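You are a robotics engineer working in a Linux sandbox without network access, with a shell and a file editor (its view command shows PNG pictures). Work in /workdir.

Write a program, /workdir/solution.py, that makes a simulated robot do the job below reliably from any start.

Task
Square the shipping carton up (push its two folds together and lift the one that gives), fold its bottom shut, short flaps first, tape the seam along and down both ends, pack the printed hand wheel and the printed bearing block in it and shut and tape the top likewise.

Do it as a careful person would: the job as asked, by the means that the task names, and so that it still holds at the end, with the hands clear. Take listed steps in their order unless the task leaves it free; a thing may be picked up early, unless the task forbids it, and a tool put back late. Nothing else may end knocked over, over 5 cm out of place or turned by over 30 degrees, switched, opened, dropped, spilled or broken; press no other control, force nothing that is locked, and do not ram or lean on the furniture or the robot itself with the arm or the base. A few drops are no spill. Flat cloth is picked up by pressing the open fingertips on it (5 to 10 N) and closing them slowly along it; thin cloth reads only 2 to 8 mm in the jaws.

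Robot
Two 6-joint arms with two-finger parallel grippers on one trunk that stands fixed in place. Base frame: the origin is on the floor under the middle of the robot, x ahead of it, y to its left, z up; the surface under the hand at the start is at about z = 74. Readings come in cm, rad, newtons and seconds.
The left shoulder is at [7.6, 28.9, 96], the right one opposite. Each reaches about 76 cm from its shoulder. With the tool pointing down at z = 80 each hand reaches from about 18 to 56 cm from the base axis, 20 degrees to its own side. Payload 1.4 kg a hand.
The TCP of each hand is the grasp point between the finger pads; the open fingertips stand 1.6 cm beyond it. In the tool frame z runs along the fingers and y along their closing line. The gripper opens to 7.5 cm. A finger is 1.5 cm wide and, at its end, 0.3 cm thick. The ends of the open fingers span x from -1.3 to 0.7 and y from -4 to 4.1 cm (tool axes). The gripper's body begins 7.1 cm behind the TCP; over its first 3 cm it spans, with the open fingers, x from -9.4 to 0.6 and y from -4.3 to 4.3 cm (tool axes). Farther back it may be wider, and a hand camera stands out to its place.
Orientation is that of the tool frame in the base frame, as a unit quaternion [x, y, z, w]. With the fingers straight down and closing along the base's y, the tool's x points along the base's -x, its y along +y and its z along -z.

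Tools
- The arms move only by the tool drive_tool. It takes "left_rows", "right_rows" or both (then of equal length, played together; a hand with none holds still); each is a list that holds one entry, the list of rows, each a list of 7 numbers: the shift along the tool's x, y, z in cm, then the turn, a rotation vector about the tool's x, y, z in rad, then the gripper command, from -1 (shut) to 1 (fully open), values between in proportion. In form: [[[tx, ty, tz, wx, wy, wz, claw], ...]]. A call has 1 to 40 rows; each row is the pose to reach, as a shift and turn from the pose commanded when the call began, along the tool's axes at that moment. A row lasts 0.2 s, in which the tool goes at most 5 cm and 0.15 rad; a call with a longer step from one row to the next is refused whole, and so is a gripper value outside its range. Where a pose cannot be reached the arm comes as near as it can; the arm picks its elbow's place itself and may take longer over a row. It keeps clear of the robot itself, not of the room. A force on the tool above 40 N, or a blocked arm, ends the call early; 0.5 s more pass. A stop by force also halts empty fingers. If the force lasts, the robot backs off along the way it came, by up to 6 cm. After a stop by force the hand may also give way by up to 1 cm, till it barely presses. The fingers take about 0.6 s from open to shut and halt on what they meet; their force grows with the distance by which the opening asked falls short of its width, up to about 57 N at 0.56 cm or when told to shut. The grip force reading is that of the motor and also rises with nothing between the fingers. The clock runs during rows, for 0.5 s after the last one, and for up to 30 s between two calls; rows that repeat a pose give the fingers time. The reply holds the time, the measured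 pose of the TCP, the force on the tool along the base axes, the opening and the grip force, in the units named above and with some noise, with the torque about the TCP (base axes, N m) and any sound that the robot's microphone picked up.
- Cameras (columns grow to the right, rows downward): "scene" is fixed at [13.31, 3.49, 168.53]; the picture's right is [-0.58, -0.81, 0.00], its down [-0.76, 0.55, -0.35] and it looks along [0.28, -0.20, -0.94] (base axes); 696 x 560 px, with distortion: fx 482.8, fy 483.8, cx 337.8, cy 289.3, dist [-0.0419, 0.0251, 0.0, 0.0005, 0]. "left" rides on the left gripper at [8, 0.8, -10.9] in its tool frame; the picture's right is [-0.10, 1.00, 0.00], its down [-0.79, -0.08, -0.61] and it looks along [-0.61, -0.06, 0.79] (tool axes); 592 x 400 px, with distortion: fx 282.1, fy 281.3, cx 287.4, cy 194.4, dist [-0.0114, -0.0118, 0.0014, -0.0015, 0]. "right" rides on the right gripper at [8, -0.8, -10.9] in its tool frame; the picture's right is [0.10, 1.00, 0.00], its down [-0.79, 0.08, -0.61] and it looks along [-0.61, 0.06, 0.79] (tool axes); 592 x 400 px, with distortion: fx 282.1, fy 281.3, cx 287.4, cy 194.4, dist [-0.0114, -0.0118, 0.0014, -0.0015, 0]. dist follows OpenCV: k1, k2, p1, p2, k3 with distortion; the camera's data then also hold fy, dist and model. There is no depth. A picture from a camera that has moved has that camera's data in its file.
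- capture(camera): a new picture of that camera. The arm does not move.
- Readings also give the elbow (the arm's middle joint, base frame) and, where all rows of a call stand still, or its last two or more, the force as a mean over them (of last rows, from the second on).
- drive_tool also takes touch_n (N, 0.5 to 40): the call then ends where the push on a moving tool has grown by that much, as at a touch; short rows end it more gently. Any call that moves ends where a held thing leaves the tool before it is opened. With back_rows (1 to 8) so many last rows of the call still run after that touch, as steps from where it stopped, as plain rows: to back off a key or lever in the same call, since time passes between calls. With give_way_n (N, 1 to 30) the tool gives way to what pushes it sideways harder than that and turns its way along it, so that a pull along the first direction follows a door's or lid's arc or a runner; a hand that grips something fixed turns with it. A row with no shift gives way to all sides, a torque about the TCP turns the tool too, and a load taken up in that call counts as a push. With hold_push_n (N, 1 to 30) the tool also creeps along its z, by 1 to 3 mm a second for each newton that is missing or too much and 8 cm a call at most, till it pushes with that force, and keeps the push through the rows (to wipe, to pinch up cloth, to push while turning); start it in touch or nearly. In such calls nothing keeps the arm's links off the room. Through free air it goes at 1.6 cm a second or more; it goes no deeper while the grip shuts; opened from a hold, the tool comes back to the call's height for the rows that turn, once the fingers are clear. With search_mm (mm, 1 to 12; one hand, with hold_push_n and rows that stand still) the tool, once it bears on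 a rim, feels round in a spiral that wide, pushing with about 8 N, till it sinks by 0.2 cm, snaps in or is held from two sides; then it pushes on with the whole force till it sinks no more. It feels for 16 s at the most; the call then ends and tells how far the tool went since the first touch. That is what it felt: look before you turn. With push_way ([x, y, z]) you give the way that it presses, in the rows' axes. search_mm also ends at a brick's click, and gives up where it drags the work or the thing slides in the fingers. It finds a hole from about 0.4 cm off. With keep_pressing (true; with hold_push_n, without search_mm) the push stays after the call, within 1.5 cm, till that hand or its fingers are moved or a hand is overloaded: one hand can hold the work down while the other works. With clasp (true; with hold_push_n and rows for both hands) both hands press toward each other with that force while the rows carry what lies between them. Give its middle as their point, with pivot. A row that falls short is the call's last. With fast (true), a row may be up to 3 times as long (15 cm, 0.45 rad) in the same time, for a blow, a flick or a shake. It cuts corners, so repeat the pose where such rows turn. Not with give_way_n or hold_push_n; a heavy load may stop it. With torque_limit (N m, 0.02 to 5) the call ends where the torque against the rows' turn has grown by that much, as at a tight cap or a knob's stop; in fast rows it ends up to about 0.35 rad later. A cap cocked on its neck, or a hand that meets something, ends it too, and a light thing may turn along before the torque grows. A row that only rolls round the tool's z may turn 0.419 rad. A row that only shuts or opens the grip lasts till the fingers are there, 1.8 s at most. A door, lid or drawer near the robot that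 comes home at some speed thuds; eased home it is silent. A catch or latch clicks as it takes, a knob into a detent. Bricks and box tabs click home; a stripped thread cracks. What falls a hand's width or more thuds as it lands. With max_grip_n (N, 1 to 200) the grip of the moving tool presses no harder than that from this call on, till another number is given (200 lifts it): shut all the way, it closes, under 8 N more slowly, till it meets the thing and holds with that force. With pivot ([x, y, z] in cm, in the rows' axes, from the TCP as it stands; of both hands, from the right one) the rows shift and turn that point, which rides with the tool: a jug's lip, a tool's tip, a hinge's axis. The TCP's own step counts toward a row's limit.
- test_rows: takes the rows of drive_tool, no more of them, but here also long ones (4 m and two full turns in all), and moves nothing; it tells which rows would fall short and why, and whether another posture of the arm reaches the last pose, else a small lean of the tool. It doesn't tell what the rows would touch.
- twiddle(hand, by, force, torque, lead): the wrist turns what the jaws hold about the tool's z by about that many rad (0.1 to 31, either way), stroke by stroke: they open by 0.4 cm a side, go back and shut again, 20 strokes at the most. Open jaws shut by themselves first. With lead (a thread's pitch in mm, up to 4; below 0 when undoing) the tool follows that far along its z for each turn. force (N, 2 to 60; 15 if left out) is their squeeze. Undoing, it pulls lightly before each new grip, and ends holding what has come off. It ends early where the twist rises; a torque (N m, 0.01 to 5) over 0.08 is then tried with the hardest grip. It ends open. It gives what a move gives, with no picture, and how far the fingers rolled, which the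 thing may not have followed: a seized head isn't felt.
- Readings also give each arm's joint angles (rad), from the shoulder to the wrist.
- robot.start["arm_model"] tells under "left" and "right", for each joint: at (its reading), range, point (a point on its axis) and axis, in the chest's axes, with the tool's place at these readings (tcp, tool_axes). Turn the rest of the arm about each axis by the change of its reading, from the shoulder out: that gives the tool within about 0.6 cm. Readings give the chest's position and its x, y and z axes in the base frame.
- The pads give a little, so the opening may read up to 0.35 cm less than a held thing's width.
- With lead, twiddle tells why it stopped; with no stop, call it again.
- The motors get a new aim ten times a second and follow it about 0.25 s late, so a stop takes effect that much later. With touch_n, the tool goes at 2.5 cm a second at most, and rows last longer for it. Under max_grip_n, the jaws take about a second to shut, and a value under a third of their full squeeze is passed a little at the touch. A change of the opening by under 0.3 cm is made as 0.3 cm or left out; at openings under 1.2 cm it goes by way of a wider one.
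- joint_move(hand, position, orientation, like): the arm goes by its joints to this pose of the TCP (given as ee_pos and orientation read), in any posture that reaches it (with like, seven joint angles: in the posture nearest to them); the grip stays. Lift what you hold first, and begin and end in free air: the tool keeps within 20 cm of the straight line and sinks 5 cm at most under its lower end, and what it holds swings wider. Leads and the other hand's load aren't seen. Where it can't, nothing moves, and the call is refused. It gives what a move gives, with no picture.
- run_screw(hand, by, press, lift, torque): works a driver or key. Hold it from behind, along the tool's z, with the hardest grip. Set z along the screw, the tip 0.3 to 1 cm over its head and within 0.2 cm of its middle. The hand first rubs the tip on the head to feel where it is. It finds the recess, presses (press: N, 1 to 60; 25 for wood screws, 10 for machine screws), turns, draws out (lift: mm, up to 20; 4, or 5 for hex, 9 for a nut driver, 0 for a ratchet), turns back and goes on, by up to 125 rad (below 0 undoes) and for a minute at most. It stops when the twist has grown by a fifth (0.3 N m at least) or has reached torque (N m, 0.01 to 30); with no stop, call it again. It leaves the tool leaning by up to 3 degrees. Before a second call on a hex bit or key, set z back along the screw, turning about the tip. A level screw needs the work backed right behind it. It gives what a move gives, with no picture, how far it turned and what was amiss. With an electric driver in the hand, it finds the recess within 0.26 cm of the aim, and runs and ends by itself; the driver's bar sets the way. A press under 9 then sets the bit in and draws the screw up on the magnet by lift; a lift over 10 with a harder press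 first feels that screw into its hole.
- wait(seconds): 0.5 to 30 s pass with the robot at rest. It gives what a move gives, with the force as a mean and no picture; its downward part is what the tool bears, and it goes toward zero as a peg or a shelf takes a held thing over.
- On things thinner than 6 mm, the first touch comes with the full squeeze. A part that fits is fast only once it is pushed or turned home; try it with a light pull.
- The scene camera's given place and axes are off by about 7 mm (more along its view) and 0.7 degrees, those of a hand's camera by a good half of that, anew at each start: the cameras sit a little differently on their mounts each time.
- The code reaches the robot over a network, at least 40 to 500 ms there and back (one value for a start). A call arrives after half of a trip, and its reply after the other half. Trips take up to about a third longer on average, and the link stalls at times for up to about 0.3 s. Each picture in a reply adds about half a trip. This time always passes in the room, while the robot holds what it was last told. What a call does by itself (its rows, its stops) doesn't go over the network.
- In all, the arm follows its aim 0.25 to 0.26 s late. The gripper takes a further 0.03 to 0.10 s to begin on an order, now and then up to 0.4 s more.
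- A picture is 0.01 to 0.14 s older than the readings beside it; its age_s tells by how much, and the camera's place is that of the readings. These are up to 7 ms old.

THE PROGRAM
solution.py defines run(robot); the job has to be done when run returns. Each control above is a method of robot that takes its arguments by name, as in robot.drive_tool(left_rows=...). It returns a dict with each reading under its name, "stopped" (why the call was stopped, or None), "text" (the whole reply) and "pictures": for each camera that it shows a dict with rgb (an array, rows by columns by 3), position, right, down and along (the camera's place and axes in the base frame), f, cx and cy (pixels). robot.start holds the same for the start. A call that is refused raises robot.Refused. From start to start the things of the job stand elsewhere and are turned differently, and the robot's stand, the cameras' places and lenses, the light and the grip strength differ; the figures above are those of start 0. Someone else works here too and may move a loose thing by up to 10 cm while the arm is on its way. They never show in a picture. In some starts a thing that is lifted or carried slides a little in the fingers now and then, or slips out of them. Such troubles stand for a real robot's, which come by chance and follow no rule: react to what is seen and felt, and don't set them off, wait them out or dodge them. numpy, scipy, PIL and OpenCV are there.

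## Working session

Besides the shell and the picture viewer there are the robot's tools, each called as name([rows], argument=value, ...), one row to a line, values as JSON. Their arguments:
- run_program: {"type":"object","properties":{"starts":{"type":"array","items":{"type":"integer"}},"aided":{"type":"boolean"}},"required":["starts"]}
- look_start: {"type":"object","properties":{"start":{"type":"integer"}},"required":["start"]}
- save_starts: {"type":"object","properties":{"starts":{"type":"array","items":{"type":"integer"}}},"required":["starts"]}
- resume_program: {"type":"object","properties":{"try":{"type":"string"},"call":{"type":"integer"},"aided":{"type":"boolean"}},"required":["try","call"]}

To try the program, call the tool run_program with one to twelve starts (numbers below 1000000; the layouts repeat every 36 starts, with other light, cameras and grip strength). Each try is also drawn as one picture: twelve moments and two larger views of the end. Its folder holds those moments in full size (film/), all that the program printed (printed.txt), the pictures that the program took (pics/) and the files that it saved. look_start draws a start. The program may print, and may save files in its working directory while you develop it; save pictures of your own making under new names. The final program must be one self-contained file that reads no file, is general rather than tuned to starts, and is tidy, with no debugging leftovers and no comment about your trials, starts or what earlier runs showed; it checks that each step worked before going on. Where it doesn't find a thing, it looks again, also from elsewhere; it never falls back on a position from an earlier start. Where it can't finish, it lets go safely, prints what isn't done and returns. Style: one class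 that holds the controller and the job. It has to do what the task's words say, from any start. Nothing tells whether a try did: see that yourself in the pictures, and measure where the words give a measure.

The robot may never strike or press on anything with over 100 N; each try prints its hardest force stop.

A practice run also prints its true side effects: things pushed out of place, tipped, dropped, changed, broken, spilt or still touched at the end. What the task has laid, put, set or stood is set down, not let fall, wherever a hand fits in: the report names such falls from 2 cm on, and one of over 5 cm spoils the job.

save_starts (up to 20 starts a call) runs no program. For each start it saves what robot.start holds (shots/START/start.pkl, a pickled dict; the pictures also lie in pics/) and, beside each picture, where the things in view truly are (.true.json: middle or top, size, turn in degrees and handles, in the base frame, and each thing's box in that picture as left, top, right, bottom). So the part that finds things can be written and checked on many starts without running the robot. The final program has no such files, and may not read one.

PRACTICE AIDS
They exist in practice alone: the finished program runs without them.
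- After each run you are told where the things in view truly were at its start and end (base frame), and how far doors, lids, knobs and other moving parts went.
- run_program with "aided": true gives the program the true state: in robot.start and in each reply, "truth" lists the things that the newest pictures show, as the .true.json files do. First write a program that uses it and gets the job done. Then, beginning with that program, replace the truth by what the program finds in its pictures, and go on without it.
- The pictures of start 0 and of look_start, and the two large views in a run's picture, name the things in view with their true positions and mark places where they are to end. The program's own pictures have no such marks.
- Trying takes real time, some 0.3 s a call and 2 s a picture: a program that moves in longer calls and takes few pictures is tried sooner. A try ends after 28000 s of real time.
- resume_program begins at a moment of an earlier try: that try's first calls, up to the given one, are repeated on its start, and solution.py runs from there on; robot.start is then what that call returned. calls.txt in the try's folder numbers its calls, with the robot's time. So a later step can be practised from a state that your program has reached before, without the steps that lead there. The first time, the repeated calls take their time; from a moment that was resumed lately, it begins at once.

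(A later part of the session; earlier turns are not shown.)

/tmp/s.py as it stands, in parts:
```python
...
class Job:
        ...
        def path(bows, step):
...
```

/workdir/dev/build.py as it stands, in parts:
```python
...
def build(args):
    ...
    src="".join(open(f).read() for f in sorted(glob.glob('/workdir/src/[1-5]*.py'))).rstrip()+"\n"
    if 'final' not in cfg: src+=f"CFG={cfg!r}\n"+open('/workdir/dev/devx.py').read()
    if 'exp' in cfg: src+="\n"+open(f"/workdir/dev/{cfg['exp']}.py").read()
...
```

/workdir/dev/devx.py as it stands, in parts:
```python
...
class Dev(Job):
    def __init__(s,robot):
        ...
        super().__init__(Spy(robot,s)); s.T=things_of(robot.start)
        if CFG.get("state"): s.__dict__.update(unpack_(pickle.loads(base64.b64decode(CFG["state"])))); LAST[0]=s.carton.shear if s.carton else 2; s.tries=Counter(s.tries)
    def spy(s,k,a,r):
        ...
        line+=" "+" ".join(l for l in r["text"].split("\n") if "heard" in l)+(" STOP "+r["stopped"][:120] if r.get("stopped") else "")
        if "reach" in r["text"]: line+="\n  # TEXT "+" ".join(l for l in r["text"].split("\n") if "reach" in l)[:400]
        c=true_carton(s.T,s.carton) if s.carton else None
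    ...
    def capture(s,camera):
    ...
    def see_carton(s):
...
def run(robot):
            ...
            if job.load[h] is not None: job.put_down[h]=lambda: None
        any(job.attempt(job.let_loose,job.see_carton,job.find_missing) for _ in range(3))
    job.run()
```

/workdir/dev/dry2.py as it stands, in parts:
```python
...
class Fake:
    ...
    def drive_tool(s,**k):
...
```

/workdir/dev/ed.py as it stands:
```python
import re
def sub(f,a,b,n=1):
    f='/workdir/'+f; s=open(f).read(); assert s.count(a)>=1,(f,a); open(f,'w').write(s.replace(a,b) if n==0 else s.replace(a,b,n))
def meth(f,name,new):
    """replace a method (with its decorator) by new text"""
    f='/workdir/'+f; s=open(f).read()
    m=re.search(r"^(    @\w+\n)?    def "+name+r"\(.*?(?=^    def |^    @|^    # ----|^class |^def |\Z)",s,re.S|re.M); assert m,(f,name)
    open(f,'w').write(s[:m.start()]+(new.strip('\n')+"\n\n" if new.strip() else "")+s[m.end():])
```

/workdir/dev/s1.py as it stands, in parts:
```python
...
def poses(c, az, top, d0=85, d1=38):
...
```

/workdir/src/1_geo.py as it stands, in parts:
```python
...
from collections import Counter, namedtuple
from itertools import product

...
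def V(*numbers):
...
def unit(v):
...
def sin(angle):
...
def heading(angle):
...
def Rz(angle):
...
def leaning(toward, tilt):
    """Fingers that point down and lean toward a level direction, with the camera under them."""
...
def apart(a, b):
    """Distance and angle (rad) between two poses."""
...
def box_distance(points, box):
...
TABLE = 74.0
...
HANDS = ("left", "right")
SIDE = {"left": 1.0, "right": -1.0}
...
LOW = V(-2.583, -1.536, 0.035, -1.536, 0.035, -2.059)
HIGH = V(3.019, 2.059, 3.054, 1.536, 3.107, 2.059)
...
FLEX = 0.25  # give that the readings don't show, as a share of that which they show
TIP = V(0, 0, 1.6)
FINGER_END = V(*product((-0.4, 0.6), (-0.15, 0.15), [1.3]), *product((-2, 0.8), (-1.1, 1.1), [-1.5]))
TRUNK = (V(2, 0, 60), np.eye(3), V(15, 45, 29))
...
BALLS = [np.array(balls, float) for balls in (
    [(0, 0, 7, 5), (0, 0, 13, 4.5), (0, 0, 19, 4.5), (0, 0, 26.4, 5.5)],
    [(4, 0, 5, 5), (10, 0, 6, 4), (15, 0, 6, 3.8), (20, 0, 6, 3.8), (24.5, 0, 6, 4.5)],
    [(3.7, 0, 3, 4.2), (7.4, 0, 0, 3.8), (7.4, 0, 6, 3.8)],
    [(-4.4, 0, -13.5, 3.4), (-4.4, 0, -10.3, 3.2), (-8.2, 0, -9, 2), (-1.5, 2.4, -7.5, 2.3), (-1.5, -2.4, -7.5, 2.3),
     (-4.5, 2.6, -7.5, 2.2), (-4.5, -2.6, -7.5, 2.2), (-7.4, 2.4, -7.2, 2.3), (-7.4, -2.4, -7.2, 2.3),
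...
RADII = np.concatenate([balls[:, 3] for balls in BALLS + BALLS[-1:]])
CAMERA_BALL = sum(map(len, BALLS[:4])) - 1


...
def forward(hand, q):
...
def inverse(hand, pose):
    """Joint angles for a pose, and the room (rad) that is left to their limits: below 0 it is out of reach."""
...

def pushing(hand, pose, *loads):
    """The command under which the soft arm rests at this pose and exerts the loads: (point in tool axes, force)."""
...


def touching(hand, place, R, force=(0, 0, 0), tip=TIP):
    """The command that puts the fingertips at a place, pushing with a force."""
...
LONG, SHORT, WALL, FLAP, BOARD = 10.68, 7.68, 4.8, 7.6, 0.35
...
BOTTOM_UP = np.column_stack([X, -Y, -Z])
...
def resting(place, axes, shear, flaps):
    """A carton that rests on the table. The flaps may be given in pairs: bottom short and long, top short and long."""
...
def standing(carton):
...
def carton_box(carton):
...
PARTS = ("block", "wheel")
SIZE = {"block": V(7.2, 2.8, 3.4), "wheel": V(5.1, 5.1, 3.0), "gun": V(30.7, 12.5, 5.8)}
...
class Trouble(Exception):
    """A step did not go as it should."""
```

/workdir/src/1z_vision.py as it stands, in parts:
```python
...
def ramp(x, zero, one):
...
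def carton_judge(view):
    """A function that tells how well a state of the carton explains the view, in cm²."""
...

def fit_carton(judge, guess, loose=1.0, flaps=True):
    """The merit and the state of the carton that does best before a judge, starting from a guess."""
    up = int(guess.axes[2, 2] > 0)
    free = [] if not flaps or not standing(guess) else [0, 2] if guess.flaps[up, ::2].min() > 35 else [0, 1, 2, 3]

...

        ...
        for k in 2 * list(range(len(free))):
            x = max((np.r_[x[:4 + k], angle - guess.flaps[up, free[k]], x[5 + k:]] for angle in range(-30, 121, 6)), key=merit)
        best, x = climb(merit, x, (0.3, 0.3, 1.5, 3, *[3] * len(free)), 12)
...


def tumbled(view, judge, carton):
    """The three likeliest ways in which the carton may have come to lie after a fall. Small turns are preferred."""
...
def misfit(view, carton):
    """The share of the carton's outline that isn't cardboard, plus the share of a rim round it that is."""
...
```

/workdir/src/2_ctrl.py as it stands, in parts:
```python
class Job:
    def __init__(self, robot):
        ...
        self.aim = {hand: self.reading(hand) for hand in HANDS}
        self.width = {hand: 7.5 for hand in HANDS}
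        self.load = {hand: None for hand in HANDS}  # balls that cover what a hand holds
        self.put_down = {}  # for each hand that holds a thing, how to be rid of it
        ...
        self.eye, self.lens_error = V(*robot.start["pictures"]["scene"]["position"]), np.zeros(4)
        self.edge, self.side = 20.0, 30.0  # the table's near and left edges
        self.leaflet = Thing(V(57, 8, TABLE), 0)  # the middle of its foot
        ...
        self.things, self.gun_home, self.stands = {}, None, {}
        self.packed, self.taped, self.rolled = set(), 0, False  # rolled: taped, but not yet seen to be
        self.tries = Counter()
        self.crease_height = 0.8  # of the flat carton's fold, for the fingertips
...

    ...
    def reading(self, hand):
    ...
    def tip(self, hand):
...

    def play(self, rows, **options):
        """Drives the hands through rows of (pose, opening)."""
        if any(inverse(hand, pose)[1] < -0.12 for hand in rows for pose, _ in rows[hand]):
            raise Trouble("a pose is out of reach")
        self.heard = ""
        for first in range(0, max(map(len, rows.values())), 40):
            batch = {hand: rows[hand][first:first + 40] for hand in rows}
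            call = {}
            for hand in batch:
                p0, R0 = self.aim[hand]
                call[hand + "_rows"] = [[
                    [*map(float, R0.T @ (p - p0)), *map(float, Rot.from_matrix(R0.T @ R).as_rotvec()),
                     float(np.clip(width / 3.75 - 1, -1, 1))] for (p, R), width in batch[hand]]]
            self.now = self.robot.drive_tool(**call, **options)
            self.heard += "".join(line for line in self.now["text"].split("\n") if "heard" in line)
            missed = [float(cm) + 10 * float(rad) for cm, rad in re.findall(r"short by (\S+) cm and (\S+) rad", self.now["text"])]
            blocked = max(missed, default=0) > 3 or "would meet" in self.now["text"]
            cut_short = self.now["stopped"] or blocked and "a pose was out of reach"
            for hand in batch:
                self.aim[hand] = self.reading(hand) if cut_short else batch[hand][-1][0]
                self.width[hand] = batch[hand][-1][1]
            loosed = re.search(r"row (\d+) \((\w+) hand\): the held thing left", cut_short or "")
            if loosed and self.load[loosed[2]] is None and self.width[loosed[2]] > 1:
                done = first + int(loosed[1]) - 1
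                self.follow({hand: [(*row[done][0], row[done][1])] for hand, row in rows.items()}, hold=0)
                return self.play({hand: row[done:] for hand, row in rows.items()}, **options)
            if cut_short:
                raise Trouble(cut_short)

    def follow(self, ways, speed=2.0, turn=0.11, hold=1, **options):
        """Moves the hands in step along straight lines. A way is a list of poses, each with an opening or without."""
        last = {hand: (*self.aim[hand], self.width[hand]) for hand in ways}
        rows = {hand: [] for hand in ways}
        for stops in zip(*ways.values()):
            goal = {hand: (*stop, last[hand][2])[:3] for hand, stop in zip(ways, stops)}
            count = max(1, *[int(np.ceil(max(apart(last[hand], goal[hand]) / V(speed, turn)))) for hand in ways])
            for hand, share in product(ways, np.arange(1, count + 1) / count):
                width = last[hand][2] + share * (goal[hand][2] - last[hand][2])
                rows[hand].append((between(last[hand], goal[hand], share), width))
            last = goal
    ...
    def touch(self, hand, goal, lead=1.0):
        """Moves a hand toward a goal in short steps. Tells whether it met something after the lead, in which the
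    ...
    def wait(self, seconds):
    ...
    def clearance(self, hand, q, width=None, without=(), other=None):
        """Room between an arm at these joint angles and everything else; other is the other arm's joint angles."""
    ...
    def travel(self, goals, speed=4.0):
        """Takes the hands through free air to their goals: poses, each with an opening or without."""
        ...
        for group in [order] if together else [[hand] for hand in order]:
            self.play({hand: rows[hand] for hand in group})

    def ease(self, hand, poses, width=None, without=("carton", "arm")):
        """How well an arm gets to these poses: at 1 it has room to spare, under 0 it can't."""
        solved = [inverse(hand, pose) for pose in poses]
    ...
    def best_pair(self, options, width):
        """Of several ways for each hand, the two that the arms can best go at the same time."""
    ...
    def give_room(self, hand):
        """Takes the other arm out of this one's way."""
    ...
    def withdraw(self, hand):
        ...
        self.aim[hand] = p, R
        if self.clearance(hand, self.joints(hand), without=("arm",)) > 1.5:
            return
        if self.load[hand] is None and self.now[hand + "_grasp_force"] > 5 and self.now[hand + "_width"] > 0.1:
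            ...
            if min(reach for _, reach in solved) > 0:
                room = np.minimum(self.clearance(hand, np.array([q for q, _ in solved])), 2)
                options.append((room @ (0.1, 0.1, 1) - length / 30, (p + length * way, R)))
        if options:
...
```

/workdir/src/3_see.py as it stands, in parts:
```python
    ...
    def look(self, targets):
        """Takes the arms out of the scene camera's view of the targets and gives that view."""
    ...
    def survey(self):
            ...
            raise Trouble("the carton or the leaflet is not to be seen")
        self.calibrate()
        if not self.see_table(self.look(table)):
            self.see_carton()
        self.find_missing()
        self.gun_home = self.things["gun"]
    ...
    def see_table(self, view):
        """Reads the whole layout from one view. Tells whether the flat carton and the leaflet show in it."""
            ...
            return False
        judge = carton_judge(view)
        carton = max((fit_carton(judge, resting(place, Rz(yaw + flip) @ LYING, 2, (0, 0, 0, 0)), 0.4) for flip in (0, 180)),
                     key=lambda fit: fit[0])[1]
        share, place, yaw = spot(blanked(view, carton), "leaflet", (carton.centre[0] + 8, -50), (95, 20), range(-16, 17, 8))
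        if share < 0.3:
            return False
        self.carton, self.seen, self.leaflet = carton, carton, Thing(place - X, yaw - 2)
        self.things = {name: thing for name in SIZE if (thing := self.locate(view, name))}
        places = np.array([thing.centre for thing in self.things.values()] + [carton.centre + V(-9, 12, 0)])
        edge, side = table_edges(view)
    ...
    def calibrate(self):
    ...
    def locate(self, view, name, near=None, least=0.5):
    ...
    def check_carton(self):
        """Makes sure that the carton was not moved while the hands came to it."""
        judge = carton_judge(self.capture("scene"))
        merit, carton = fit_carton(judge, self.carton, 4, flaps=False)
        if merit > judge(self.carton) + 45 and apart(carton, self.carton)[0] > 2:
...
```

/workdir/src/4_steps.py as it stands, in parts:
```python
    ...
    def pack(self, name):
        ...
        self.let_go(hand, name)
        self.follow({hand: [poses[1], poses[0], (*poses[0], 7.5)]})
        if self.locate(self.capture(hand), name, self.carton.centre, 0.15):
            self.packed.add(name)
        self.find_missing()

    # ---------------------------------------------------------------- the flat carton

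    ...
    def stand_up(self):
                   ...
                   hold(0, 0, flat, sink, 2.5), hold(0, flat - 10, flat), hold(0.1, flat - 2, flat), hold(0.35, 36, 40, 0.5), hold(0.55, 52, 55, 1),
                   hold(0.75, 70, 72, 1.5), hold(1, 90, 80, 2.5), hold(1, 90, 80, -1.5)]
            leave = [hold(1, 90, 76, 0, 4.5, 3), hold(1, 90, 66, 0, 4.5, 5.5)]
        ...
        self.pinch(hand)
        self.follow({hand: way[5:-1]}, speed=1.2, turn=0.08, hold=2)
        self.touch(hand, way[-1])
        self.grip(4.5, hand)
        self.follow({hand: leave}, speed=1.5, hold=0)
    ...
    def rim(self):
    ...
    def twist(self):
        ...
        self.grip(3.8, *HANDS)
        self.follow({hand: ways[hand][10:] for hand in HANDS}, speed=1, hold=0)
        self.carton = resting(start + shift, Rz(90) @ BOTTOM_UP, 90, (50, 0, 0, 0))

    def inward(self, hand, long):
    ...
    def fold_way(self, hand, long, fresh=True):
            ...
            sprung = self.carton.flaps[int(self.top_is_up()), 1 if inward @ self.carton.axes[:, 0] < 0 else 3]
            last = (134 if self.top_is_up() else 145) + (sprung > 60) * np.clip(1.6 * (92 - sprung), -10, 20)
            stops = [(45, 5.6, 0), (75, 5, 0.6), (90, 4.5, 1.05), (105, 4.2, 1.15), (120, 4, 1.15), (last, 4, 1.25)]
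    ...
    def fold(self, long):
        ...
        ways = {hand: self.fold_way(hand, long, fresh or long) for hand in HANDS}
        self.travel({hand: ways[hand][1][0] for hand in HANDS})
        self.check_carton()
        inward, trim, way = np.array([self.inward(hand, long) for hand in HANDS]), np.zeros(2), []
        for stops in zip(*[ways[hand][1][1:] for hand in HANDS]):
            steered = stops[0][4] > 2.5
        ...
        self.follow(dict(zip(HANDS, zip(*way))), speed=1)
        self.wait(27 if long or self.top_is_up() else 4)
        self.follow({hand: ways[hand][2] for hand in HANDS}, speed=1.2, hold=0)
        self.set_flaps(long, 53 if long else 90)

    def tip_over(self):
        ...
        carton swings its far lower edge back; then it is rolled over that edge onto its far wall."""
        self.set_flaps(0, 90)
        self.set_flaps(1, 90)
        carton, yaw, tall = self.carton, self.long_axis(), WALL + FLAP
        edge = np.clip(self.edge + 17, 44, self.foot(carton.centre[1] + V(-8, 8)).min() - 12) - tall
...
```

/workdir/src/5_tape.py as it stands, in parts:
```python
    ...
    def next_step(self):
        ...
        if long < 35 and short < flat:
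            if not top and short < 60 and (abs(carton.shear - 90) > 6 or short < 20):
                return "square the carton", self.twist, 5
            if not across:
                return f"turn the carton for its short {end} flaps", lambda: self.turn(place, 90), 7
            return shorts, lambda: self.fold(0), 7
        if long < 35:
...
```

```bash
cd /workdir; d=$(ls -d runs/*_start107 | tail -1); echo $d; python3 dev/lg.py ${d:5:3} 0 99 | cut -c1-200 | tail -18; for s in 100 102 104 106; do python3 dev/lg.py 90:$s 0 99 | grep -A12 "STEP.*square" | sed -n '10,11p' | cut -c1-200; done
```

```text
runs/097_start107
[99] l31 [41.2 0.3 101.8] F[-4.7 4.1 -2.6] w3.78 r31 [41.5 -14.2 101.9] F[1.8 0.7 1.4] w3.78  | [42.4 -7.2 86.4] -t y90 sh=90 0 50 -1 50|1 -1 0 -0
[100] l10 [46.6 19.4 86] F[-3.4 0.9 -0.2] w3.78 r10 [38.3 -30.1 98.2] F[0.7 0.8 0.2] w3.78
[88] l31 [42 0.2 101.7] F[-0.5 0.5 -2.5] w3.78 r31 [42.3 -14.2 102] F[-3.7 -1.6 -2.2] w3.78  | [43.3 -7 86.4] -t y92 sh=90 0 42 0 47|1 -1 1 -0
[89] l10 [46.6 19.1 86] F[-4.4 1.1 -0.6] w3.78 r10 [38 -30 98] F[0.2 0.7 -0.4] w3.78
[105] l31 [41.1 0.1 101.8] F[-4.4 5.7 -2.8] w3.77 r31 [41.6 -14.4 101.8] F[-2.1 -1 -1.6] w3.77  | [42.7 -7 86.4] -t y91 sh=90 0 44 -1 50|2 -1 1 -0
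[106] l9 [46.5 19.1 86] F[-2.2 1 0.3] w3.77 r9 [38.1 -30 97.9] F[-0.1 -0.2 0.3] w3.77
[93] l32 [42.3 -4.6 101.7] F[2.4 -4.2 2.1] w3.77 r32 [42.9 -19.1 101.7] F[0 -1.2 -1.9] w3.8  | [43.9 -12 86.4] -t y91 sh=88 0 51 -1 50|1 -1 1 -0
[94] l11 [46.6 19.3 86.2] F[-6.8 1.7 -1.1] w3.77 r11 [29.9 -30.1 98.3] F[1.3 -0.1 1.2] w3.8Traceback (most recent call last):
  File "/workdir/dev/lg.py", line 7, in <module>
    for l in open(d+'/log.txt'):
             ~~~~^^^^^^^^^^^^^^
FileNotFoundError: [Errno 2] No such file or directory: '/workdir/runs/097_start107/log.txt'
```

```bash
cd /workdir; python3 - <<'E'
import sys; sys.path.insert(0,'/workdir/dev')
from ed import *
s=open('/workdir/dev/devx.py').read()
if 's.tries=Counter' not in s:
    sub('dev/devx.py','LAST[0]=s.carton.shear if s.carton else 2','LAST[0]=s.carton.shear if s.carton else 2; s.tries=Counter(s.tries)')
E
grep -c "s.tries=Counter" dev/devx.py; python3 dev/build.py run=90 start=107 call=91 chunk=3 steps=1
```

```text
1
resume 090_start107 call 91
```

resume_program(try="090_start107", call=91, aided=true)

```text
start 107: the program ran to its end; ended at 319 s after 31 calls; force stops 0; side effects: none; picture: runs/098_start107/film.png
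truly, at the start (base frame, cm): shipping carton middle [43.7, -18.2, 74.2], turned -65.0 degrees; printed hand wheel middle [49.7, 3.3, 75.5], turned 33.0 degrees; shipping carton inside top [39.9, -20.0, 81.8], turned -65.0 degrees; printed bearing block middle [42.8, 2.0, 75.7], turned 86.0 degrees; shipping carton front bottom flap middle [35.9, -21.9, 74.2], turned to 0.0 degrees (shut 90.0, open 0.0); shipping carton back bottom flap middle [42.2, -35.5, 75.1], turned to 0.0 degrees (shut 90.0, open 0.0); shipping carton left bottom flap middle [34.9, -19.0, 74.8], turned to 0.0 degrees (shut 90.0, open 0.0); shipping carton back wall middle [50.0, -31.8, 75.1], turned to 178.0 degrees (shut 90.0, open 0.0); shipping carton left wall middle [42.4, -15.5, 74.8], turned to 2.0 degrees (shut 90.0, open 0.0); shipping carton left top flap middle [49.9, -12.0, 74.8], turned to 0.0 degrees (shut 90.0, open 0.0); shipping carton front top flap middle [51.5, -14.6, 74.2], turned to 0.0 degrees (shut 90.0, open 0.0); shipping carton back top flap middle [57.9, -28.1, 75.1], turned to 0.0 degrees (shut 90.0, open 0.0); red tape gun middle [60.6, -54.8, 76.9], turned 3.0 degrees
truly, at the end (base frame, cm): shipping carton middle [39.0, -14.1, 86.4], turned -70.0 degrees; printed hand wheel middle [53.7, 8.8, 75.5], turned 9.0 degrees; shipping carton inside top [46.2, -11.4, 90.6], turned -70.0 degrees; printed bearing block middle [42.2, 11.6, 75.7], turned 155.0 degrees; shipping carton right bottom flap middle [50.0, -21.9, 94.6], turned to 1.0 degrees (shut 90.0, open 0.0); shipping carton front bottom flap middle [38.9, -14.1, 95.0], turned to -0.7 degrees (shut 90.0, open 0.0); shipping carton right wall middle [50.1, -21.9, 86.4], turned to 85.9 degrees (shut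 90.0, open 0.0); shipping carton left wall middle [42.6, -1.9, 86.4], turned to 85.9 degrees (shut 90.0, open 0.0); shipping carton right top flap middle [50.0, -22.0, 78.2], turned to 0.0 degrees (shut 90.0, open 0.0); shipping carton left top flap middle [42.6, -1.8, 78.2], turned to -1.1 degrees (shut 90.0, open 0.0); shipping carton back bottom flap middle [53.5, -9.8, 95.0], turned to 4.0 degrees (shut 90.0, open 0.0); shipping carton front top flap middle [39.0, -14.1, 77.8], turned to 1.2 degrees (shut 90.0, open 0.0); shipping carton left bottom flap middle [42.6, -2.0, 94.6], turned to 1.0 degrees (shut 90.0, open 0.0); shipping carton back wall middle [53.7, -9.7, 86.4], turned to 94.1 degrees (shut 90.0, open 0.0); shipping carton back top flap middle [53.7, -9.8, 77.8], turned to 0.3 degrees (shut 90.0, open 0.0); red tape gun middle [60.6, -54.8, 76.9], turned 3.0 degrees
truly, parts that move: shipping carton front bottom flap turns from 90 (shut) to 0 (open) degrees: 0 at the start, -0.7 to 0.1 on the way, -0.7 at the end; shipping carton back bottom flap turns from 90 (shut) to 0 (open) degrees: 0 at the start, 0 to 5.2 on the way, 4 at the end; shipping carton left bottom flap turns from 90 (shut) to 0 (open) degrees: 0 at the start, -1.6 to 2.7 on the way, 1 at the end; shipping carton back wall turns from 90 (shut) to 0 (open) degrees: 178 at the start, 45 to 178 on the way, 94.1 at the end; shipping carton left wall turns from 90 (shut) to 0 (open) degrees: 2 at the start, 2 to 135 on the way, 85.9 at the end; shipping carton left top flap turns from 90 (shut) to 0 (open) degrees: 0 at the start, -1.2 to 0 on the way, -1.1 at the end; shipping carton front top flap turns from 90 (shut) to 0 (open) degrees: 0 at the start, -0.3 to 2.8 on the way, 1.2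 at the end; shipping carton back top flap turns from 90 (shut) to 0 (open) degrees: 0 at the start, -1.5 to 1.6 on the way, 0.3 at the end
END square the carton calls 122 t 319 err [-0.7  0.3]
Done: the carton is packed and taped.
```

```bash
cd /workdir; d=$(ls -d runs/*_start107 | tail -1); echo $d; python3 dev/lg.py ${d:5:3} 0 99 | cut -c1-200 | tail -18
```

```text
runs/098_start107
[106] l3 [42.2 2.3 97.2] F[5.6 -3.2 2.4] w0.27 r3 [43 -19.2 97.3] F[-3.7 -1.8 -3] w0.29  | [44.6 -8.6 86.5] -t y91 sh=91 0 -1 4 0|2 - -0 0
[107] l2 [42.2 2.3 97.2] F[2.7 -1.1 2.5] w0.27 r2 [43 -19.2 97.3] F[-2.7 -0.5 -1.2] w0.29  | [44.5 -8.6 86.5] -t y91 sh=91 0 -1 4 0|2 - -0 0
[108] l3 [42.3 2.4 97.2] F[0.4 0.3 0] w3.76 r3 [42.5 -19.3 97.2] F[1.5 0.7 -0.2] w3.78  | [44.6 -8.7 86.4] -t y91 sh=91 0 -1 4 0|1 - -0 0
[109] l2 [42.3 2.4 97.2] F[1 -0.8 0.3] w3.76 r2 [42.5 -19.3 97.2] F[-0.3 1.3 0.6] w3.78
[110] l3 [42.1 0.4 97.8] F[-3 3.8 -1.8] w3.78 r3 [42.8 -17.4 98.1] F[-3 -2.8 -1.5] w3.78  | [44.5 -8.7 86.4] -t y92 sh=91 0 1 4 1|1 - -0 0
[111] l3 [42.1 -0.1 97.7] F[-3.2 9 0.8] w3.84 r3 [42.8 -16.9 98.1] F[1.6 -5.9 2.8] w3.84  | [44.6 -8.6 86.4] -t y91 sh=90 0 2 4 2|1 - 0 0
[112] l3 [42.5 -0.1 96.9] F[-3.4 12.4 4.8] w3.86 r3 [43 -16.8 97.3] F[-0.5 -9.8 8.2] w3.88  | [44.8 -8.6 86.4] -t y92 sh=90 0 2 4 2|-0 - 2 0
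[113] l3 [42.6 0.1 95.1] F[-2.2 14.5 7.9] w3.88 r3 [43 -16.9 95.2] F[-2.6 -13.4 9.5] w3.9  | [44.7 -8.6 86.4] -t y92 sh=90 0 2 4 2|0 - 1 0
[114] l3 [42.4 0.3 92.9] F[0.9 11.5 11.4] w3.88 r3 [42.8 -17.1 93] F[0.6 -12.8 11.7] w3.88  | [44.6 -8.5 86.4] -t y92 sh=89 0 2 4 2|1 - 1 0
[115] l3 [42 0.5 92] F[1.3 12.8 26.4] w3.84 r3 [42.4 -17.3 91.9] F[0.5 -13.8 28.7] w3.86  | [44.2 -8.5 86.4] -t y92 sh=89 0 -0 4 0|3 - -2 0
[116] l3 [41.8 0.5 92.8] F[-0.1 13.4 -0.7] w3.91 r3 [42.7 -16.8 93] F[-2.2 -15.7 -1.8] w3.91  | [44.2 -8.3 86.9] -t y93 tilt=1 sh=88 0 2 4 2|1 - -0 0
[117] l3 [41.1 0.3 94.9] F[6.1 5.2 2.8] w3.88 r3 [43.1 -16.8 95.2] F[6 -9.5 -0.2] w3.9  | [44.6 -8.5 89.3] -t y96 tilt=7 sh=85 0 3 4 2|1 - -0 0
[118] l3 [41.2 0.5 96.8] F[5.2 2.3 1.4] w3.86 r3 [42.9 -16.6 97.5] F[-0.3 -7.1 -1.6] w3.86  | [44.7 -8.5 91.4] -t y96 tilt=10 sh=83 0 2 4 2|1 - -0 0
[119] l3 [41.4 0.5 99.3] F[-0.7 5.8 -2.5] w3.82 r3 [42.9 -16.8 100.2] F[-0.4 -6 -1.1] w3.84  | [45 -8.6 94] -t y95 tilt=12 sh=82 0 3 4 2|1 - -0 0
[120] l2 [41.4 0.5 100.9] F[1 1.3 -0.1] w3.82 r2 [42.9 -17 101.8] F[1.1 -3.1 -1.4] w3.82  | [45 -8.8 95.7] -t y95 tilt=13 sh=83 0 3 4 2|1 - -0 0
[121] l10 [36.9 21.7 86] F[1 1 -0.3] w3.76 r10 [38.1 -29.9 98] F[-0.6 0 0.1] w3.78  | [46.3 -11.9 86.4] -t y110 sh=86 -1 1 4 1|1 - 0 0
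cap  | [46.3 -11.9 86.4] -t y110 sh=86 -1 1 4 1|1 -1 0 0
# SEEN c=[45.6 -11.8 86.6] up=-t yaw=111 tilsh=87 fl=2 1 2 1|0 0 0 0 mis0.05 ERR [-0.7 0.1] 0 sh1 block[-0.9 0.3]
```

```bash
cd /workdir; python3 dev/lg.py 90:107 3 3 | cut -c1-170; for d in runs/09*_start1[01]* runs/089*; do s=${d#*start}; r=${d:5:3}; [ -f $d/log.txt ] && python3 dev/lg.py $((10#$r)):$s 0 99 | grep -B2 -E "STEP.*(square|short top flaps)" | grep -E "^cap" | sed "s/.*sh=/$s sh=/" | tr '\n' ';'; echo; done
```

```text
# STEP 3 stand the carton up call 72
[73] l15 [30.1 48 96.9] F[0.6 1.1 0.4]  | [46.9 -12.7 80.7] +b y-3 sh=59 0 - 0 0|0 - 0 -0
[74] r16 [32.6 -16.1 94.6] F[-0.1 -0.5 -0.6] w7.01  | [46.9 -12.7 80.8] +b y-3 sh=59 0 0 0 0|0 0 0 -0
[76] r9 [36.8 -16.1 87.7] F[-0.8 -1.4 0.6] w2.45
[77] r4 [38.2 -16.2 90.5] F[1.3 3 -3.1] w0.27  | [47.3 -12.6 81.9] +b y-4 tilt=8 sh=57 0 0 -7 0|3 0 0 0
[78] r5 [38.2 -16.2 90.5] F[1.7 1.7 -1.7] w0.29
[79] r21 [48.7 -12.4 98.8] F[-2.4 -1.7 1.4] w0.29  | [44.5 -9.1 87.7] -t y88 tilt=12 sh=62 0 0 4 0|4 0 0 0
[80] r4 [49.2 -12.2 98.1] F[1.6 0.5 4.2] w0.29  | [44.7 -9 87.2] -t y87 tilt=10 sh=65 0 0 8 -1|6 -0 0 0
[81] r3 [49.3 -12.2 97.8] F[3.3 0.3 5.9] w0.29  | [44.8 -9 87.1] -t y87 tilt=8 sh=65 0 0 9 -1|8 -1 0 0
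[82] r3 [49.5 -12.2 97.5] F[3.5 0.5 6.1] w0.29  | [44.9 -9 87] -t y88 tilt=7 sh=65 0 0 11 -2|9 -2 0 0
[83] r3 [49.7 -12.2 97.3] F[2 -0.1 6.8] w0.29  | [45 -9.1 86.9] -t y87 tilt=6 sh=65 0 0 12 -3|10 -2 0 0
[84] r3 [49.8 -12.2 97] F[2.3 -0.8 5.9] w0.29  | [45.1 -9.1 86.8] -t y87 tilt=5 sh=65 0 0 13 -3|11 -2 0 0
[85] r3 [49.9 -12.2 96.7] F[-0.9 -3 3.9] w0.29  | [45.2 -9.1 86.6] -t y87 tilt=4 sh=65 0 0 15 -4|12 -3 0 0
[86] r3 [50.1 -12.2 96.4] F[2.8 -0.9 7.2] w0.29  | [45.4 -9.1 86.5] -t y87 tilt=3 sh=65 0 0 17 -5|12 -3 0 0
[87] r3 [49.8 -12.2 96] F[2.8 0 8.4] w0.29  | [44.7 -9 86.4] -t y88 sh=65 0 0 18 -6|1 -1 -0 0
[88] r5 [48.6 -12.6 95.2] F[-3.2 -1.6 -0.9] w4.52  | [42.8 -8.9 86.4] -t y88 sh=64 0 0 5 -1|2 -1 -0 0
[89] r5 [45.7 -12.5 100.8] F[4.7 3.5 1.9] w4.52
[90] r17 [37 -38.4 98] F[-2.3 1.1 -0.7] w4.52  | [42.8 -8.8 86.4] -t y88 sh=64 0 0 5 -1|2 - -0 0
# SEEN c=[42 -8.6 86.6] up=-t yaw=89 tilsh=64 fl=2 -0 3 -3|0 0 0 0 mis0.08 ERR [-0.7 0.3] 1 sh-1

101 sh=58 0 0 0 -1|1 - -0 -0;
102 sh=62 0 - 2 -1|1 - 0 -0;
103 sh=63 - - 1 -1|- - 0 0;


106 sh=58 0 -0 1 -1|1 -1 -0 -0;



110 sh=54 0 - 1 -1|1 - 0 0;110 sh=90 90 - 90 94|0 -1 -2 -1;



1 sh=63 0 0 1 -1|1 - -0 -0;

3 sh=60 0 0 0 -1|1 - -0 -0;
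```

```bash
cd /workdir; cp -r src /tmp/src_090; cat > /tmp/e.py <<'E'
import sys; sys.path.insert(0,'/workdir/dev')
from ed import *
G,VI,C,S,ST,T=['src/'+f for f in ('1_geo.py','1z_vision.py','2_ctrl.py','3_see.py','4_steps.py','5_tape.py')]
sub(G,'from itertools import product','from itertools import chain, product')
sub(G,'TIP = V(0, 0, 1.6)\n','TIP, LENS = V(0, 0, 1.6), V(8, 0, -10.9)\n')
sub(G,'CAMERA_BALL = sum(map(len, BALLS[:4])) - 1\n','')
sub(G,'def pushing(','''def within_reach(hand, pose):
    """The pose, or a near one if it lies a little beyond the joints' limits."""
    q, room = inverse(hand, pose)
    if room < -0.12:
        raise Trouble("a pose is out of reach")
    return pose if room > 0.005 else forward(hand, np.clip(q, LOW + 0.005, HIGH - 0.005))


def pushing(''')
meth(C,'play','''
    def play(self, rows, **options):
        """Drives the hands through rows of (pose, opening)."""
        rows = {hand: [(within_reach(hand, pose), width) for pose, width in row] for hand, row in rows.items()}
        self.heard = ""
        for first in range(0, max(map(len, rows.values())), 40):
            batch = {hand: rows[hand][first:first + 40] for hand in rows}
            call = {}
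            for hand in batch:
                p0, R0 = self.aim[hand]
                call[hand + "_rows"] = [[
                    [*map(float, R0.T @ (p - p0)), *map(float, Rot.from_matrix(R0.T @ R).as_rotvec()),
                     float(np.clip(width / 3.75 - 1, -1, 1))] for (p, R), width in batch[hand]]]
            self.now = self.robot.drive_tool(**call, **options)
            self.heard += "".join(line for line in self.now["text"].split("\\n") if "heard" in line)
            stop = self.now["stopped"]
            for hand in batch:
                self.aim[hand], self.width[hand] = batch[hand][-1]
                if hand + " hand out of reach" in self.now["text"]:
                    self.adrift.add(hand)
                    if max(apart(self.reading(hand), self.aim[hand]) / V(4.5, 0.45)) > 1:
                        stop = stop or "the " + hand + " arm was held back"
            if stop:
                self.aim.update({hand: self.reading(hand) for hand in batch})
                loosed = re.search(r"row (\\d+) \\((\\w+) hand\\): the held thing left", stop)
                if not loosed or self.load[loosed[2]] is not None or self.width[loosed[2]] < 1:
                    raise Trouble(stop)
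                done = first + int(loosed[1]) - 1  # open fingers have only left what they pushed
                self.follow({hand: [(*row[done][0], row[done][1])] for hand, row in rows.items()}, hold=0)
                return self.play({hand: row[done:] for hand, row in rows.items()}, **options)

    def settle(self, hand):
        """Rows count from the last command, which is not known after one fell short: this sets it anew."""
        p, R = self.aim[hand]
        self.now = self.robot.joint_move(hand=hand, position=p.tolist(), orientation=Rot.from_matrix(R).as_quat().tolist(),
                                         like=list(self.now[hand + "_joint angles"]))
        self.adrift.remove(hand)
''')
sub(C,'''            self.play({hand: rows[hand] for hand in group})
''','''            self.play({hand: rows[hand] for hand in group})
        for hand in sorted(self.adrift & set(goals)):
            self.settle(hand)
''')
sub(C,'''        self.width = {hand: 7.5 for hand in HANDS}
''','''        self.width, self.adrift = {hand: 7.5 for hand in HANDS}, set()
''')
sub(C,'self.tries = Counter()','self.tries, self.jammed = Counter(), False')
sub(C,'without=("arm",)) > 1.5:\n            return','without=("arm",)) > 3:\n            return')
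sub(C,'for q, _ in solved])), 2)\n','for q, _ in solved])), 3.5)\n')
meth(S,'views','''
    def views(self, targets, count=4):
        """One view of the targets after another: by the scene camera, then by the hands' cameras, each time from the
        place that shows best what they haven't shown yet."""
        if self.overhead:
            yield self.look(targets)
        options, wanted = [], np.ones(len(targets))
        for hand, swing, reach, height, tilt in product(HANDS, range(-75, 76, 15), range(20, 50, 6), (96, 102), (0, 12, 25)):
            p, R = V(6, 30 * SIDE[hand], height) + reach * heading(swing), leaning(heading(swing), tilt)
            q, room = inverse(hand, (p, R))
            if room > 0.05 and self.clearance(hand, q, 7.5, ("arm",)) > 2:
                rays = unit(targets - p - R @ LENS)
                ahead, aside = np.degrees(np.arcsin(rays @ R[:, :2] * (-1, 1))).T
                shown = ramp(np.abs(ahead - 28), 25, 15) * ramp(np.abs(aside), 40, 25)
                options.append((shown * rays[:, 2] ** 2, hand, (p, R, 7.5)))
        for _ in range(min(count, len(options))):
            shown, hand, pose = options.pop(np.argmax([option[0] @ wanted for option in options]))
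            wanted *= 1 - 0.9 * shown
            options = [(merit * (0.5 if apart(other, pose)[0] < 8 else 1), by, other) for merit, by, other in options]
            self.give_room(hand)
            self.travel({hand: pose})
            self.wait(0.5)
            yield self.capture(hand)
            if self.overhead:
                yield self.capture("scene")
''')
sub(C,'''        self.edge, self.side = 20.0''','''        self.overhead = unit(self.eye - V(43, -8, TABLE))[2] > 0.4  # else only the hands' cameras are of use
        self.edge, self.side = 20.0''')
sub(S,'''        self.calibrate()
        if not self.see_table(self.look(table)):
            self.see_carton()
''','''        if self.overhead:
            self.calibrate()
            if not self.see_table(self.look(table)):
                self.see_carton()
''')
meth(S,'find_missing','''
    def find(self, name):
        """Looks for a loose thing all over the table. A part may be in the carton."""
        areas = [V(*product((28, 45, 62), range(-64, -15, 12) if name == "gun" else range(-22, 27, 12), [TABLE]))]
        fits_in = name in PARTS and self.top_is_up()
        if fits_in:
            areas.insert(0, self.carton.centre + V(*product((-4, 4), (-4, 4), [-3])))
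        found = (self.locate(view, name, least=0.35 if fits_in else 0.5) for view in chain(*map(self.views, areas)))
        thing = next(filter(None, found), None)
        if thing and fits_in and box_distance(thing.centre + Z, carton_box(self.carton)) < 0:
            self.packed.add(name)
        elif thing:
            self.things[name] = thing
            self.packed.discard(name)
        elif name not in self.packed:
            raise Trouble("the " + name + " is not to be seen")

    def find_missing(self):
        for name in sorted(set(SIZE) - set(self.things) - self.packed):
            self.find(name)
''')
sub(ST,'''        self.follow({hand: [poses[1], poses[0], (*poses[0], 7.5)]})
        if self.locate(self.capture(hand), name, self.carton.centre, 0.15):
            self.packed.add(name)
        self.find_missing()
''','''        self.packed.add(name)
        self.follow({hand: [poses[1], poses[0]]}, hold=0)
        self.find(name)
''')
# flap prior
sub(VI,'def fit_carton(judge, guess, loose=1.0, flaps=True):\n    """The merit and the state of the carton that does best before a judge, starting from a guess."""',
 'def fit_carton(judge, guess, loose=1.0, bends=()):\n    """The merit and the state of the carton that does best before a judge, starting from a guess. Bends are the\n    angles that its upper flaps may have taken."""')
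sub(VI,'if not flaps or not standing','if not bends or not standing')
sub(VI,'for angle in range(-30, 121, 6))','for angle in bends)')
sub(S,'fit_carton(judge, self.carton, 4, flaps=False)','fit_carton(judge, self.carton, 4)')
sub(S,'''            judge = carton_judge(view)
            merit, carton = fit_carton(judge, self.carton, 1.3)
            for limit, guesses in ((0.08, lambda: [self.seen]), (0.2, lambda: tumbled(view, judge, self.seen))):
                for guess in guesses() if misfit(view, carton) > limit else []:
                    merit, carton = max((merit + 20, carton), fit_carton(judge, guess, 2), key=lambda fit: fit[0])
''','''            judge = carton_judge(view)
            folded = standing(self.carton) and self.seen.flaps[int(self.top_is_up()), ::2].min() > 40
            bends = range(42, 97, 6) if folded else range(-30, 121, 6)
            merit, carton = fit_carton(judge, self.carton, 1.3, bends)
            for limit, guesses in ((0.08, lambda: [fit_carton(judge, self.carton, 4)[1], self.seen]),
                                   (0.2, lambda: tumbled(view, judge, self.seen))):
                for guess in guesses() if misfit(view, carton) > limit else []:
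                    merit, carton = max((merit + 10, carton), fit_carton(judge, guess, 2, bends), key=lambda fit: fit[0])
''')
sub(S,'''        judge = carton_judge(self.capture("scene"))
        merit''','''        if not self.overhead:
            return
        judge = carton_judge(self.capture("scene"))
        merit''')
# stand up
sub(ST,'hold(1, 90, 80, 2.5), hold(1, 90, 80, -1.5)]','hold(1, 90, 80, 2.5), hold(1, 90, 80, 1.6)]')
sub(ST,'''        self.follow({hand: way[5:-1]}, speed=1.2, turn=0.08, hold=2)
        self.touch(hand, way[-1])
''','''        self.follow({hand: way[5:]}, speed=1.2, turn=0.08, hold=2)
''')
sub(ST,'''        self.follow({hand: ways[hand][10:] for hand in HANDS}, speed=1, hold=0)
        self.carton = resting(start + shift, Rz(90) @ BOTTOM_UP, 90, (50, 0, 0, 0))
''','''        self.carton = resting(start + shift, Rz(90) @ BOTTOM_UP, 90, (0, 0, 0, 0))
        self.follow({hand: ways[hand][10:14] for hand in HANDS}, speed=1, hold=0)
        self.jammed = self.tip("left")[1] - self.tip("right")[1] > 14.5
        self.follow({hand: ways[hand][12::-1][:3] + ways[hand][-1:] if self.jammed else ways[hand][14:] for hand in HANDS},
                    speed=1, hold=0)
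        self.set_flaps(0, 0 if self.jammed else 50)

    def spread(self):
        """Bends the long flaps outward from within, one with each hand: leaning in, they bar the short ones."""
        along = heading(self.long_axis(90))

        def pushes(hand, far, tilt):
            out, R = SIDE[hand] * far * np.cross(along, Z), leaning(-SIDE[hand] * along, tilt)
            stops = [(28, 11, 0), (28, 6, 0), (0, 5.6, 0), (-12, 5.6, 4), (-24, 5.6, 5), (0, 5.6, 0), (28, 6, 0), (28, 11, 0)]
            return [(*touching(hand, self.rim() + SIDE[hand] * along + (SHORT - 0.3 - 5.6 * sin(angle)) * out + height * Z, R,
                               force * out), 0) for angle, height, force in stops]
        ways = max((self.best_pair({hand: [pushes(hand, far, tilt) for tilt in (35, 45, 55)] for hand in HANDS}, 0)
                    for far in (1, -1)), key=lambda pair: min(self.ease(hand, pair[hand], 0) for hand in HANDS))
        self.travel({hand: ways[hand][0] for hand in HANDS})
        self.follow({hand: ways[hand][1:5] for hand in HANDS}, speed=1, hold=10)
        self.follow({hand: ways[hand][5:] for hand in HANDS}, speed=1.2, hold=0)
        self.jammed = False
''')
sub(ST,'''        self.wait(27 if long or self.top_is_up() else 4)
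        self.follow({hand: ways[hand][2] for hand in HANDS}, speed=1.2, hold=0)
        self.set_flaps(long, 53 if long else 90)
''','''        self.wait(27 if long or self.top_is_up() else 4)
        self.follow({hand: ways[hand][2] for hand in HANDS}, speed=1.2, hold=0)
        self.set_flaps(long, 53 if long else 90)
''')
sub(ST,'''        self.travel({hand: ways[hand][1][0] for hand in HANDS})
        self.check_carton()
''','''        self.travel({hand: ways[hand][1][0] for hand in HANDS})
        self.check_carton()
        self.jammed = not long  # until the flaps are seen to have folded
''')
sub(ST,'(134 if self.top_is_up()','(130 if self.top_is_up()')
sub(T,'''            if not top and short < 60 and (abs(carton.shear - 90) > 6 or short < 20):
                return "square the carton", self.twist, 5
            if not across:
                return f"turn the carton for its short {end} flaps", lambda: self.turn(place, 90), 7
''','''            if not top and abs(carton.shear - 90) > 6 and carton.flaps[0, 1::2].max() < 20:
                if not self.stands_at(place, 90, 4):
                    return "turn the carton to square it", lambda: self.turn(place, 90), 4
                return "square the carton", self.twist, 5
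            if not across:
                return f"turn the carton for its short {end} flaps", lambda: self.turn(place, 90), 7
            if self.jammed and short < 15:
                return f"spread the long {end} flaps", self.spread, 3
''')
sub(T,'''        self.taped''','''        self.taped''') if False else None
sub(ST,'''        self.set_flaps(0, 90)
        self.set_flaps(1, 90)
        carton, yaw, tall''','''        self.jammed = False
        self.set_flaps(0, 90)
        self.set_flaps(1, 90)
        carton, yaw, tall''')
sub('dev/devx.py','''        if "reach" in r["text"]''','''        if k=="joint_move": line+=" JOINT "+str(V(*r[a["hand"]+"_ee_pos"]))+str(V(*a["position"]))
        if "reach" in r["text"]''')
sub('dev/devx.py','''s.tries=Counter(s.tries)''','''s.tries=Counter(s.tries); s.overhead=unit(s.eye-V(43,-8,TABLE))[2]>0.4''')
E
python3 /tmp/e.py; grep -n "CAMERA_BALL" src/*; python3 dev/build.py run=90 start=107 call=91 steps=4
```

```text
resume 090_start107 call 91
```

resume_program(try="090_start107", call=91, aided=true)

```text
start 107: the program ran to its end; ended at 382 s after 38 calls; force stops 0; side effects: none; picture: runs/099_start107/film.png
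truly, at the start (base frame, cm): shipping carton middle [43.7, -18.2, 74.2], turned -65.0 degrees; printed hand wheel middle [49.7, 3.3, 75.5], turned 33.0 degrees; shipping carton inside top [39.9, -20.0, 81.8], turned -65.0 degrees; printed bearing block middle [42.8, 2.0, 75.7], turned 86.0 degrees; shipping carton front bottom flap middle [35.9, -21.9, 74.2], turned to 0.0 degrees (shut 90.0, open 0.0); shipping carton back bottom flap middle [42.2, -35.5, 75.1], turned to 0.0 degrees (shut 90.0, open 0.0); shipping carton left bottom flap middle [34.9, -19.0, 74.8], turned to 0.0 degrees (shut 90.0, open 0.0); shipping carton back wall middle [50.0, -31.8, 75.1], turned to 178.0 degrees (shut 90.0, open 0.0); shipping carton left wall middle [42.4, -15.5, 74.8], turned to 2.0 degrees (shut 90.0, open 0.0); shipping carton left top flap middle [49.9, -12.0, 74.8], turned to 0.0 degrees (shut 90.0, open 0.0); shipping carton front top flap middle [51.5, -14.6, 74.2], turned to 0.0 degrees (shut 90.0, open 0.0); shipping carton back top flap middle [57.9, -28.1, 75.1], turned to 0.0 degrees (shut 90.0, open 0.0); red tape gun middle [60.6, -54.8, 76.9], turned 3.0 degrees
truly, at the end (base frame, cm): shipping carton middle [35.3, -9.0, 86.4], turned -91.0 degrees; printed hand wheel middle [53.7, 8.8, 75.5], turned 9.0 degrees; shipping carton inside top [42.9, -9.1, 90.6], turned -91.0 degrees; printed bearing block middle [42.2, 11.6, 75.7], turned 155.0 degrees; shipping carton right bottom flap middle [42.8, -20.0, 94.6], turned to 0.2 degrees (shut 90.0, open 0.0); shipping carton right wall middle [42.8, -20.1, 86.4], turned to 88.1 degrees (shut 90.0, open 0.0); shipping carton front bottom flap middle [35.3, -9.0, 95.0], turned to 0.8 degrees (shut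 90.0, open 0.0); shipping carton right top flap middle [42.8, -20.1, 78.2], turned to 0.0 degrees (shut 90.0, open 0.0); shipping carton back bottom flap middle [50.7, -9.7, 95.0], turned to -1.8 degrees (shut 90.0, open 0.0); shipping carton back wall middle [50.6, -9.7, 86.4], turned to 91.9 degrees (shut 90.0, open 0.0); shipping carton front top flap middle [35.3, -9.0, 77.8], turned to 0.7 degrees (shut 90.0, open 0.0); shipping carton back top flap middle [50.6, -9.7, 77.8], turned to 0.5 degrees (shut 90.0, open 0.0); shipping carton left bottom flap middle [43.1, 1.4, 94.6], turned to -0.7 degrees (shut 90.0, open 0.0); shipping carton left wall middle [43.1, 1.3, 86.4], turned to 88.1 degrees (shut 90.0, open 0.0); shipping carton left top flap middle [43.1, 1.4, 78.2], turned to -1.1 degrees (shut 90.0, open 0.0); red tape gun middle [60.6, -54.8, 76.9], turned 3.0 degrees
truly, parts that move: shipping carton front bottom flap turns from 90 (shut) to 0 (open) degrees: 0 at the start, -1.5 to 0.8 on the way, 0.8 at the end; shipping carton back bottom flap turns from 90 (shut) to 0 (open) degrees: 0 at the start, -1.9 to 5.2 on the way, -1.8 at the end; shipping carton left bottom flap turns from 90 (shut) to 0 (open) degrees: 0 at the start, -0.9 to 2.5 on the way, -0.7 at the end; shipping carton back wall turns from 90 (shut) to 0 (open) degrees: 178 at the start, 45 to 178 on the way, 91.9 at the end; shipping carton left wall turns from 90 (shut) to 0 (open) degrees: 2 at the start, 2 to 135 on the way, 88.1 at the end; shipping carton left top flap turns from 90 (shut) to 0 (open) degrees: 0 at the start, -1.2 to 0 on the way, -1.1 at the end; shipping carton front top flap turns from 90 (shut) to 0 (open) degrees: 0 at the start, -0.2 to 3 on the way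, 0.7 at the end; shipping carton back top flap turns from 90 (shut) to 0 (open) degrees: 0 at the start, -0.5 to 1.9 on the way, 0.5 at the end
END fold the short bottom flaps calls 129 t 382 err [-0.8  0.2]
Done: the carton is packed and taped.
```

```bash
cd /workdir; d=$(ls -d runs/*_start107 | tail -1); echo $d; python3 dev/lg.py $((10#${d:5:3})) 0 99 | cut -c1-170 | tail -n +10 | head -40
```

```text
runs/099_start107
[100] l5 [42.4 2.2 97.3] F[1.3 0.8 -0.1] w3.78 r5 [42.4 -19.3 97.2] F[-1.6 0.3 -1.3] w3.78  | [44.7 -8.9 86.4] -t y91 sh=91 0 -1 3 0|2 - -0 0
[101] l10 [42.6 -0.1 96.5] F[-3.2 13 6.6] w3.88 r10 [42.9 -16.8 96.8] F[-1.3 -13.1 9.6] w3.9  | [44.9 -8.7 86.4] -t y91 sh=89 0 2 3 2|-0 - 2 0
[102] l12 [41.9 0.2 101.4] F[-2.9 8 -3.5] w3.82 r12 [42.6 -17 101.9] F[-3.5 -3.5 -2.7] w3.82  | [42.1 -8.7 90.8] -t y91 tilt=13 sh=87 0 2 3 2|1 - 1 0
[103] l10 [36.9 21.7 86.1] F[0 0.4 1.1] w3.78 r10 [38 -30 98.3] F[-2.2 -0.1 -1] w3.78  | [40.6 -7.4 86.4] -t y102 sh=88 0 1 4 1|1 - 1 0
# SEEN c=[39.8 -7.2 86.6] up=-t yaw=103 tilsh=89 fl=2 -0 2 -1|0 0 0 0 mis0.10 ERR [-0.8 0.1] 1 sh0
# STEP 5 turn the carton for its short bottom flaps call 104
[105] r7 [30 -47.8 96.9] F[2.1 -0.6 0.6] w3.78
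[106] l16 [31.4 -5 102] F[1.3 -2.4 0.8] w4.88
[108] l5 [31.9 -7 97.7] F[1.2 0.6 0.6] w4.88
[109] l5 [31.9 -7 97.5] F[0 0.6 0.7] w0.29  | [39.5 -7.4 86.4] -t y105 sh=88 0 1 4 1|1 - 1 0
[110] l12 [35.4 -6.6 97.6] F[-0.9 1.6 -0.6] w0.29  | [42.7 -8.8 86.5] -t y91 tilt=1 sh=88 -0 1 4 1|1 - 1 0
[111] l5 [35.5 -6.6 97.6] F[0.5 0 -0.7] w4.92  | [42.6 -8.8 86.4] -t y91 sh=88 -0 1 4 1|1 - 1 0
[112] l4 [35.5 -4.6 101.6] F[-4.4 4 -3.1] w4.92
[113] l14 [46.7 19.1 86] F[-3.3 0.3 -0.4] w4.92
cap  | [42.6 -8.8 86.4] -t y91 sh=88 -0 1 4 1|1 -1 1 0
# SEEN c=[41.8 -8.6 86.6] up=-t yaw=92 tilsh=88 fl=1 0 1 -0|0 0 0 0 mis0.10 ERR [-0.8 0.2] 1 sh-0
# STEP 6 spread the long bottom flaps call 114
[115] l20 [46.4 -6.2 103.2] F[-1 -0.2 0.1] r20 [37.2 -10.7 103.5] F[2 0.2 1]
[116] l25 [53.7 -5.8 98.6] F[-3.4 1.1 -0.9] r25 [29.5 -11.6 98] F[1.1 0.7 0.9]  | [41.2 -9 86.4] -t y45 sh=99 -2 -0 -2 0|1 -1 1 0
[117] l13 [46.4 -6.2 103.3] F[-4.2 2.5 -1.9] r13 [37.2 -10.8 103.7] F[-2 0.2 -1.5]  | [41.2 -9 86.4] -t y46 sh=97 -2 -1 -2 0|1 -1 0 0
[118] l15 [46.5 19.1 86] F[0.7 0.5 0.1] r15 [38 -29.9 98] F[3.8 -0.4 0.6]
# SEEN c=[40.3 -8.8 86.6] up=-t yaw=46 tilsh=97 fl=1 -2 -5 0|0 0 0 0 mis0.06 ERR [-0.8 0.2] 0 sh0
# STEP 7 turn the carton to square it call 119
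[120] l11 [29.9 48 97] F[1.1 1.4 0.3]
[121] r10 [32.1 -6.3 102.1] F[-1.8 -1.6 -0.7] w4.94
[123] r5 [33.4 -4.9 97.7] F[0.5 0.7 1.6] w4.94
[124] r5 [33.5 -4.9 97.7] F[-0.8 -1.7 -0.2] w0.29  | [40.3 -9.2 86.4] -t y46 sh=91 -0 -1 -2 0|1 -1 0 0
[125] r12 [35.5 -10.6 97.5] F[-1.5 -0.1 0.3] w0.29  | [42.9 -9.4 86.4] -t y89 sh=88 1 -1 -2 0|1 -1 0 0
[126] r5 [35.5 -10.5 97.5] F[0.4 0.3 1.2] w4.85
[127] r4 [35.6 -12.6 101.7] F[0.4 1.1 -1.2] w4.85
[128] r15 [38 -29.9 98.1] F[-1.5 0.3 0.1] w4.85
# SEEN c=[42.2 -9.1 86.6] up=-t yaw=90 tilsh=89 fl=1 -1 -4 -1|0 0 0 0 mis0.08 ERR [-0.8 0.2] 1 sh1
```

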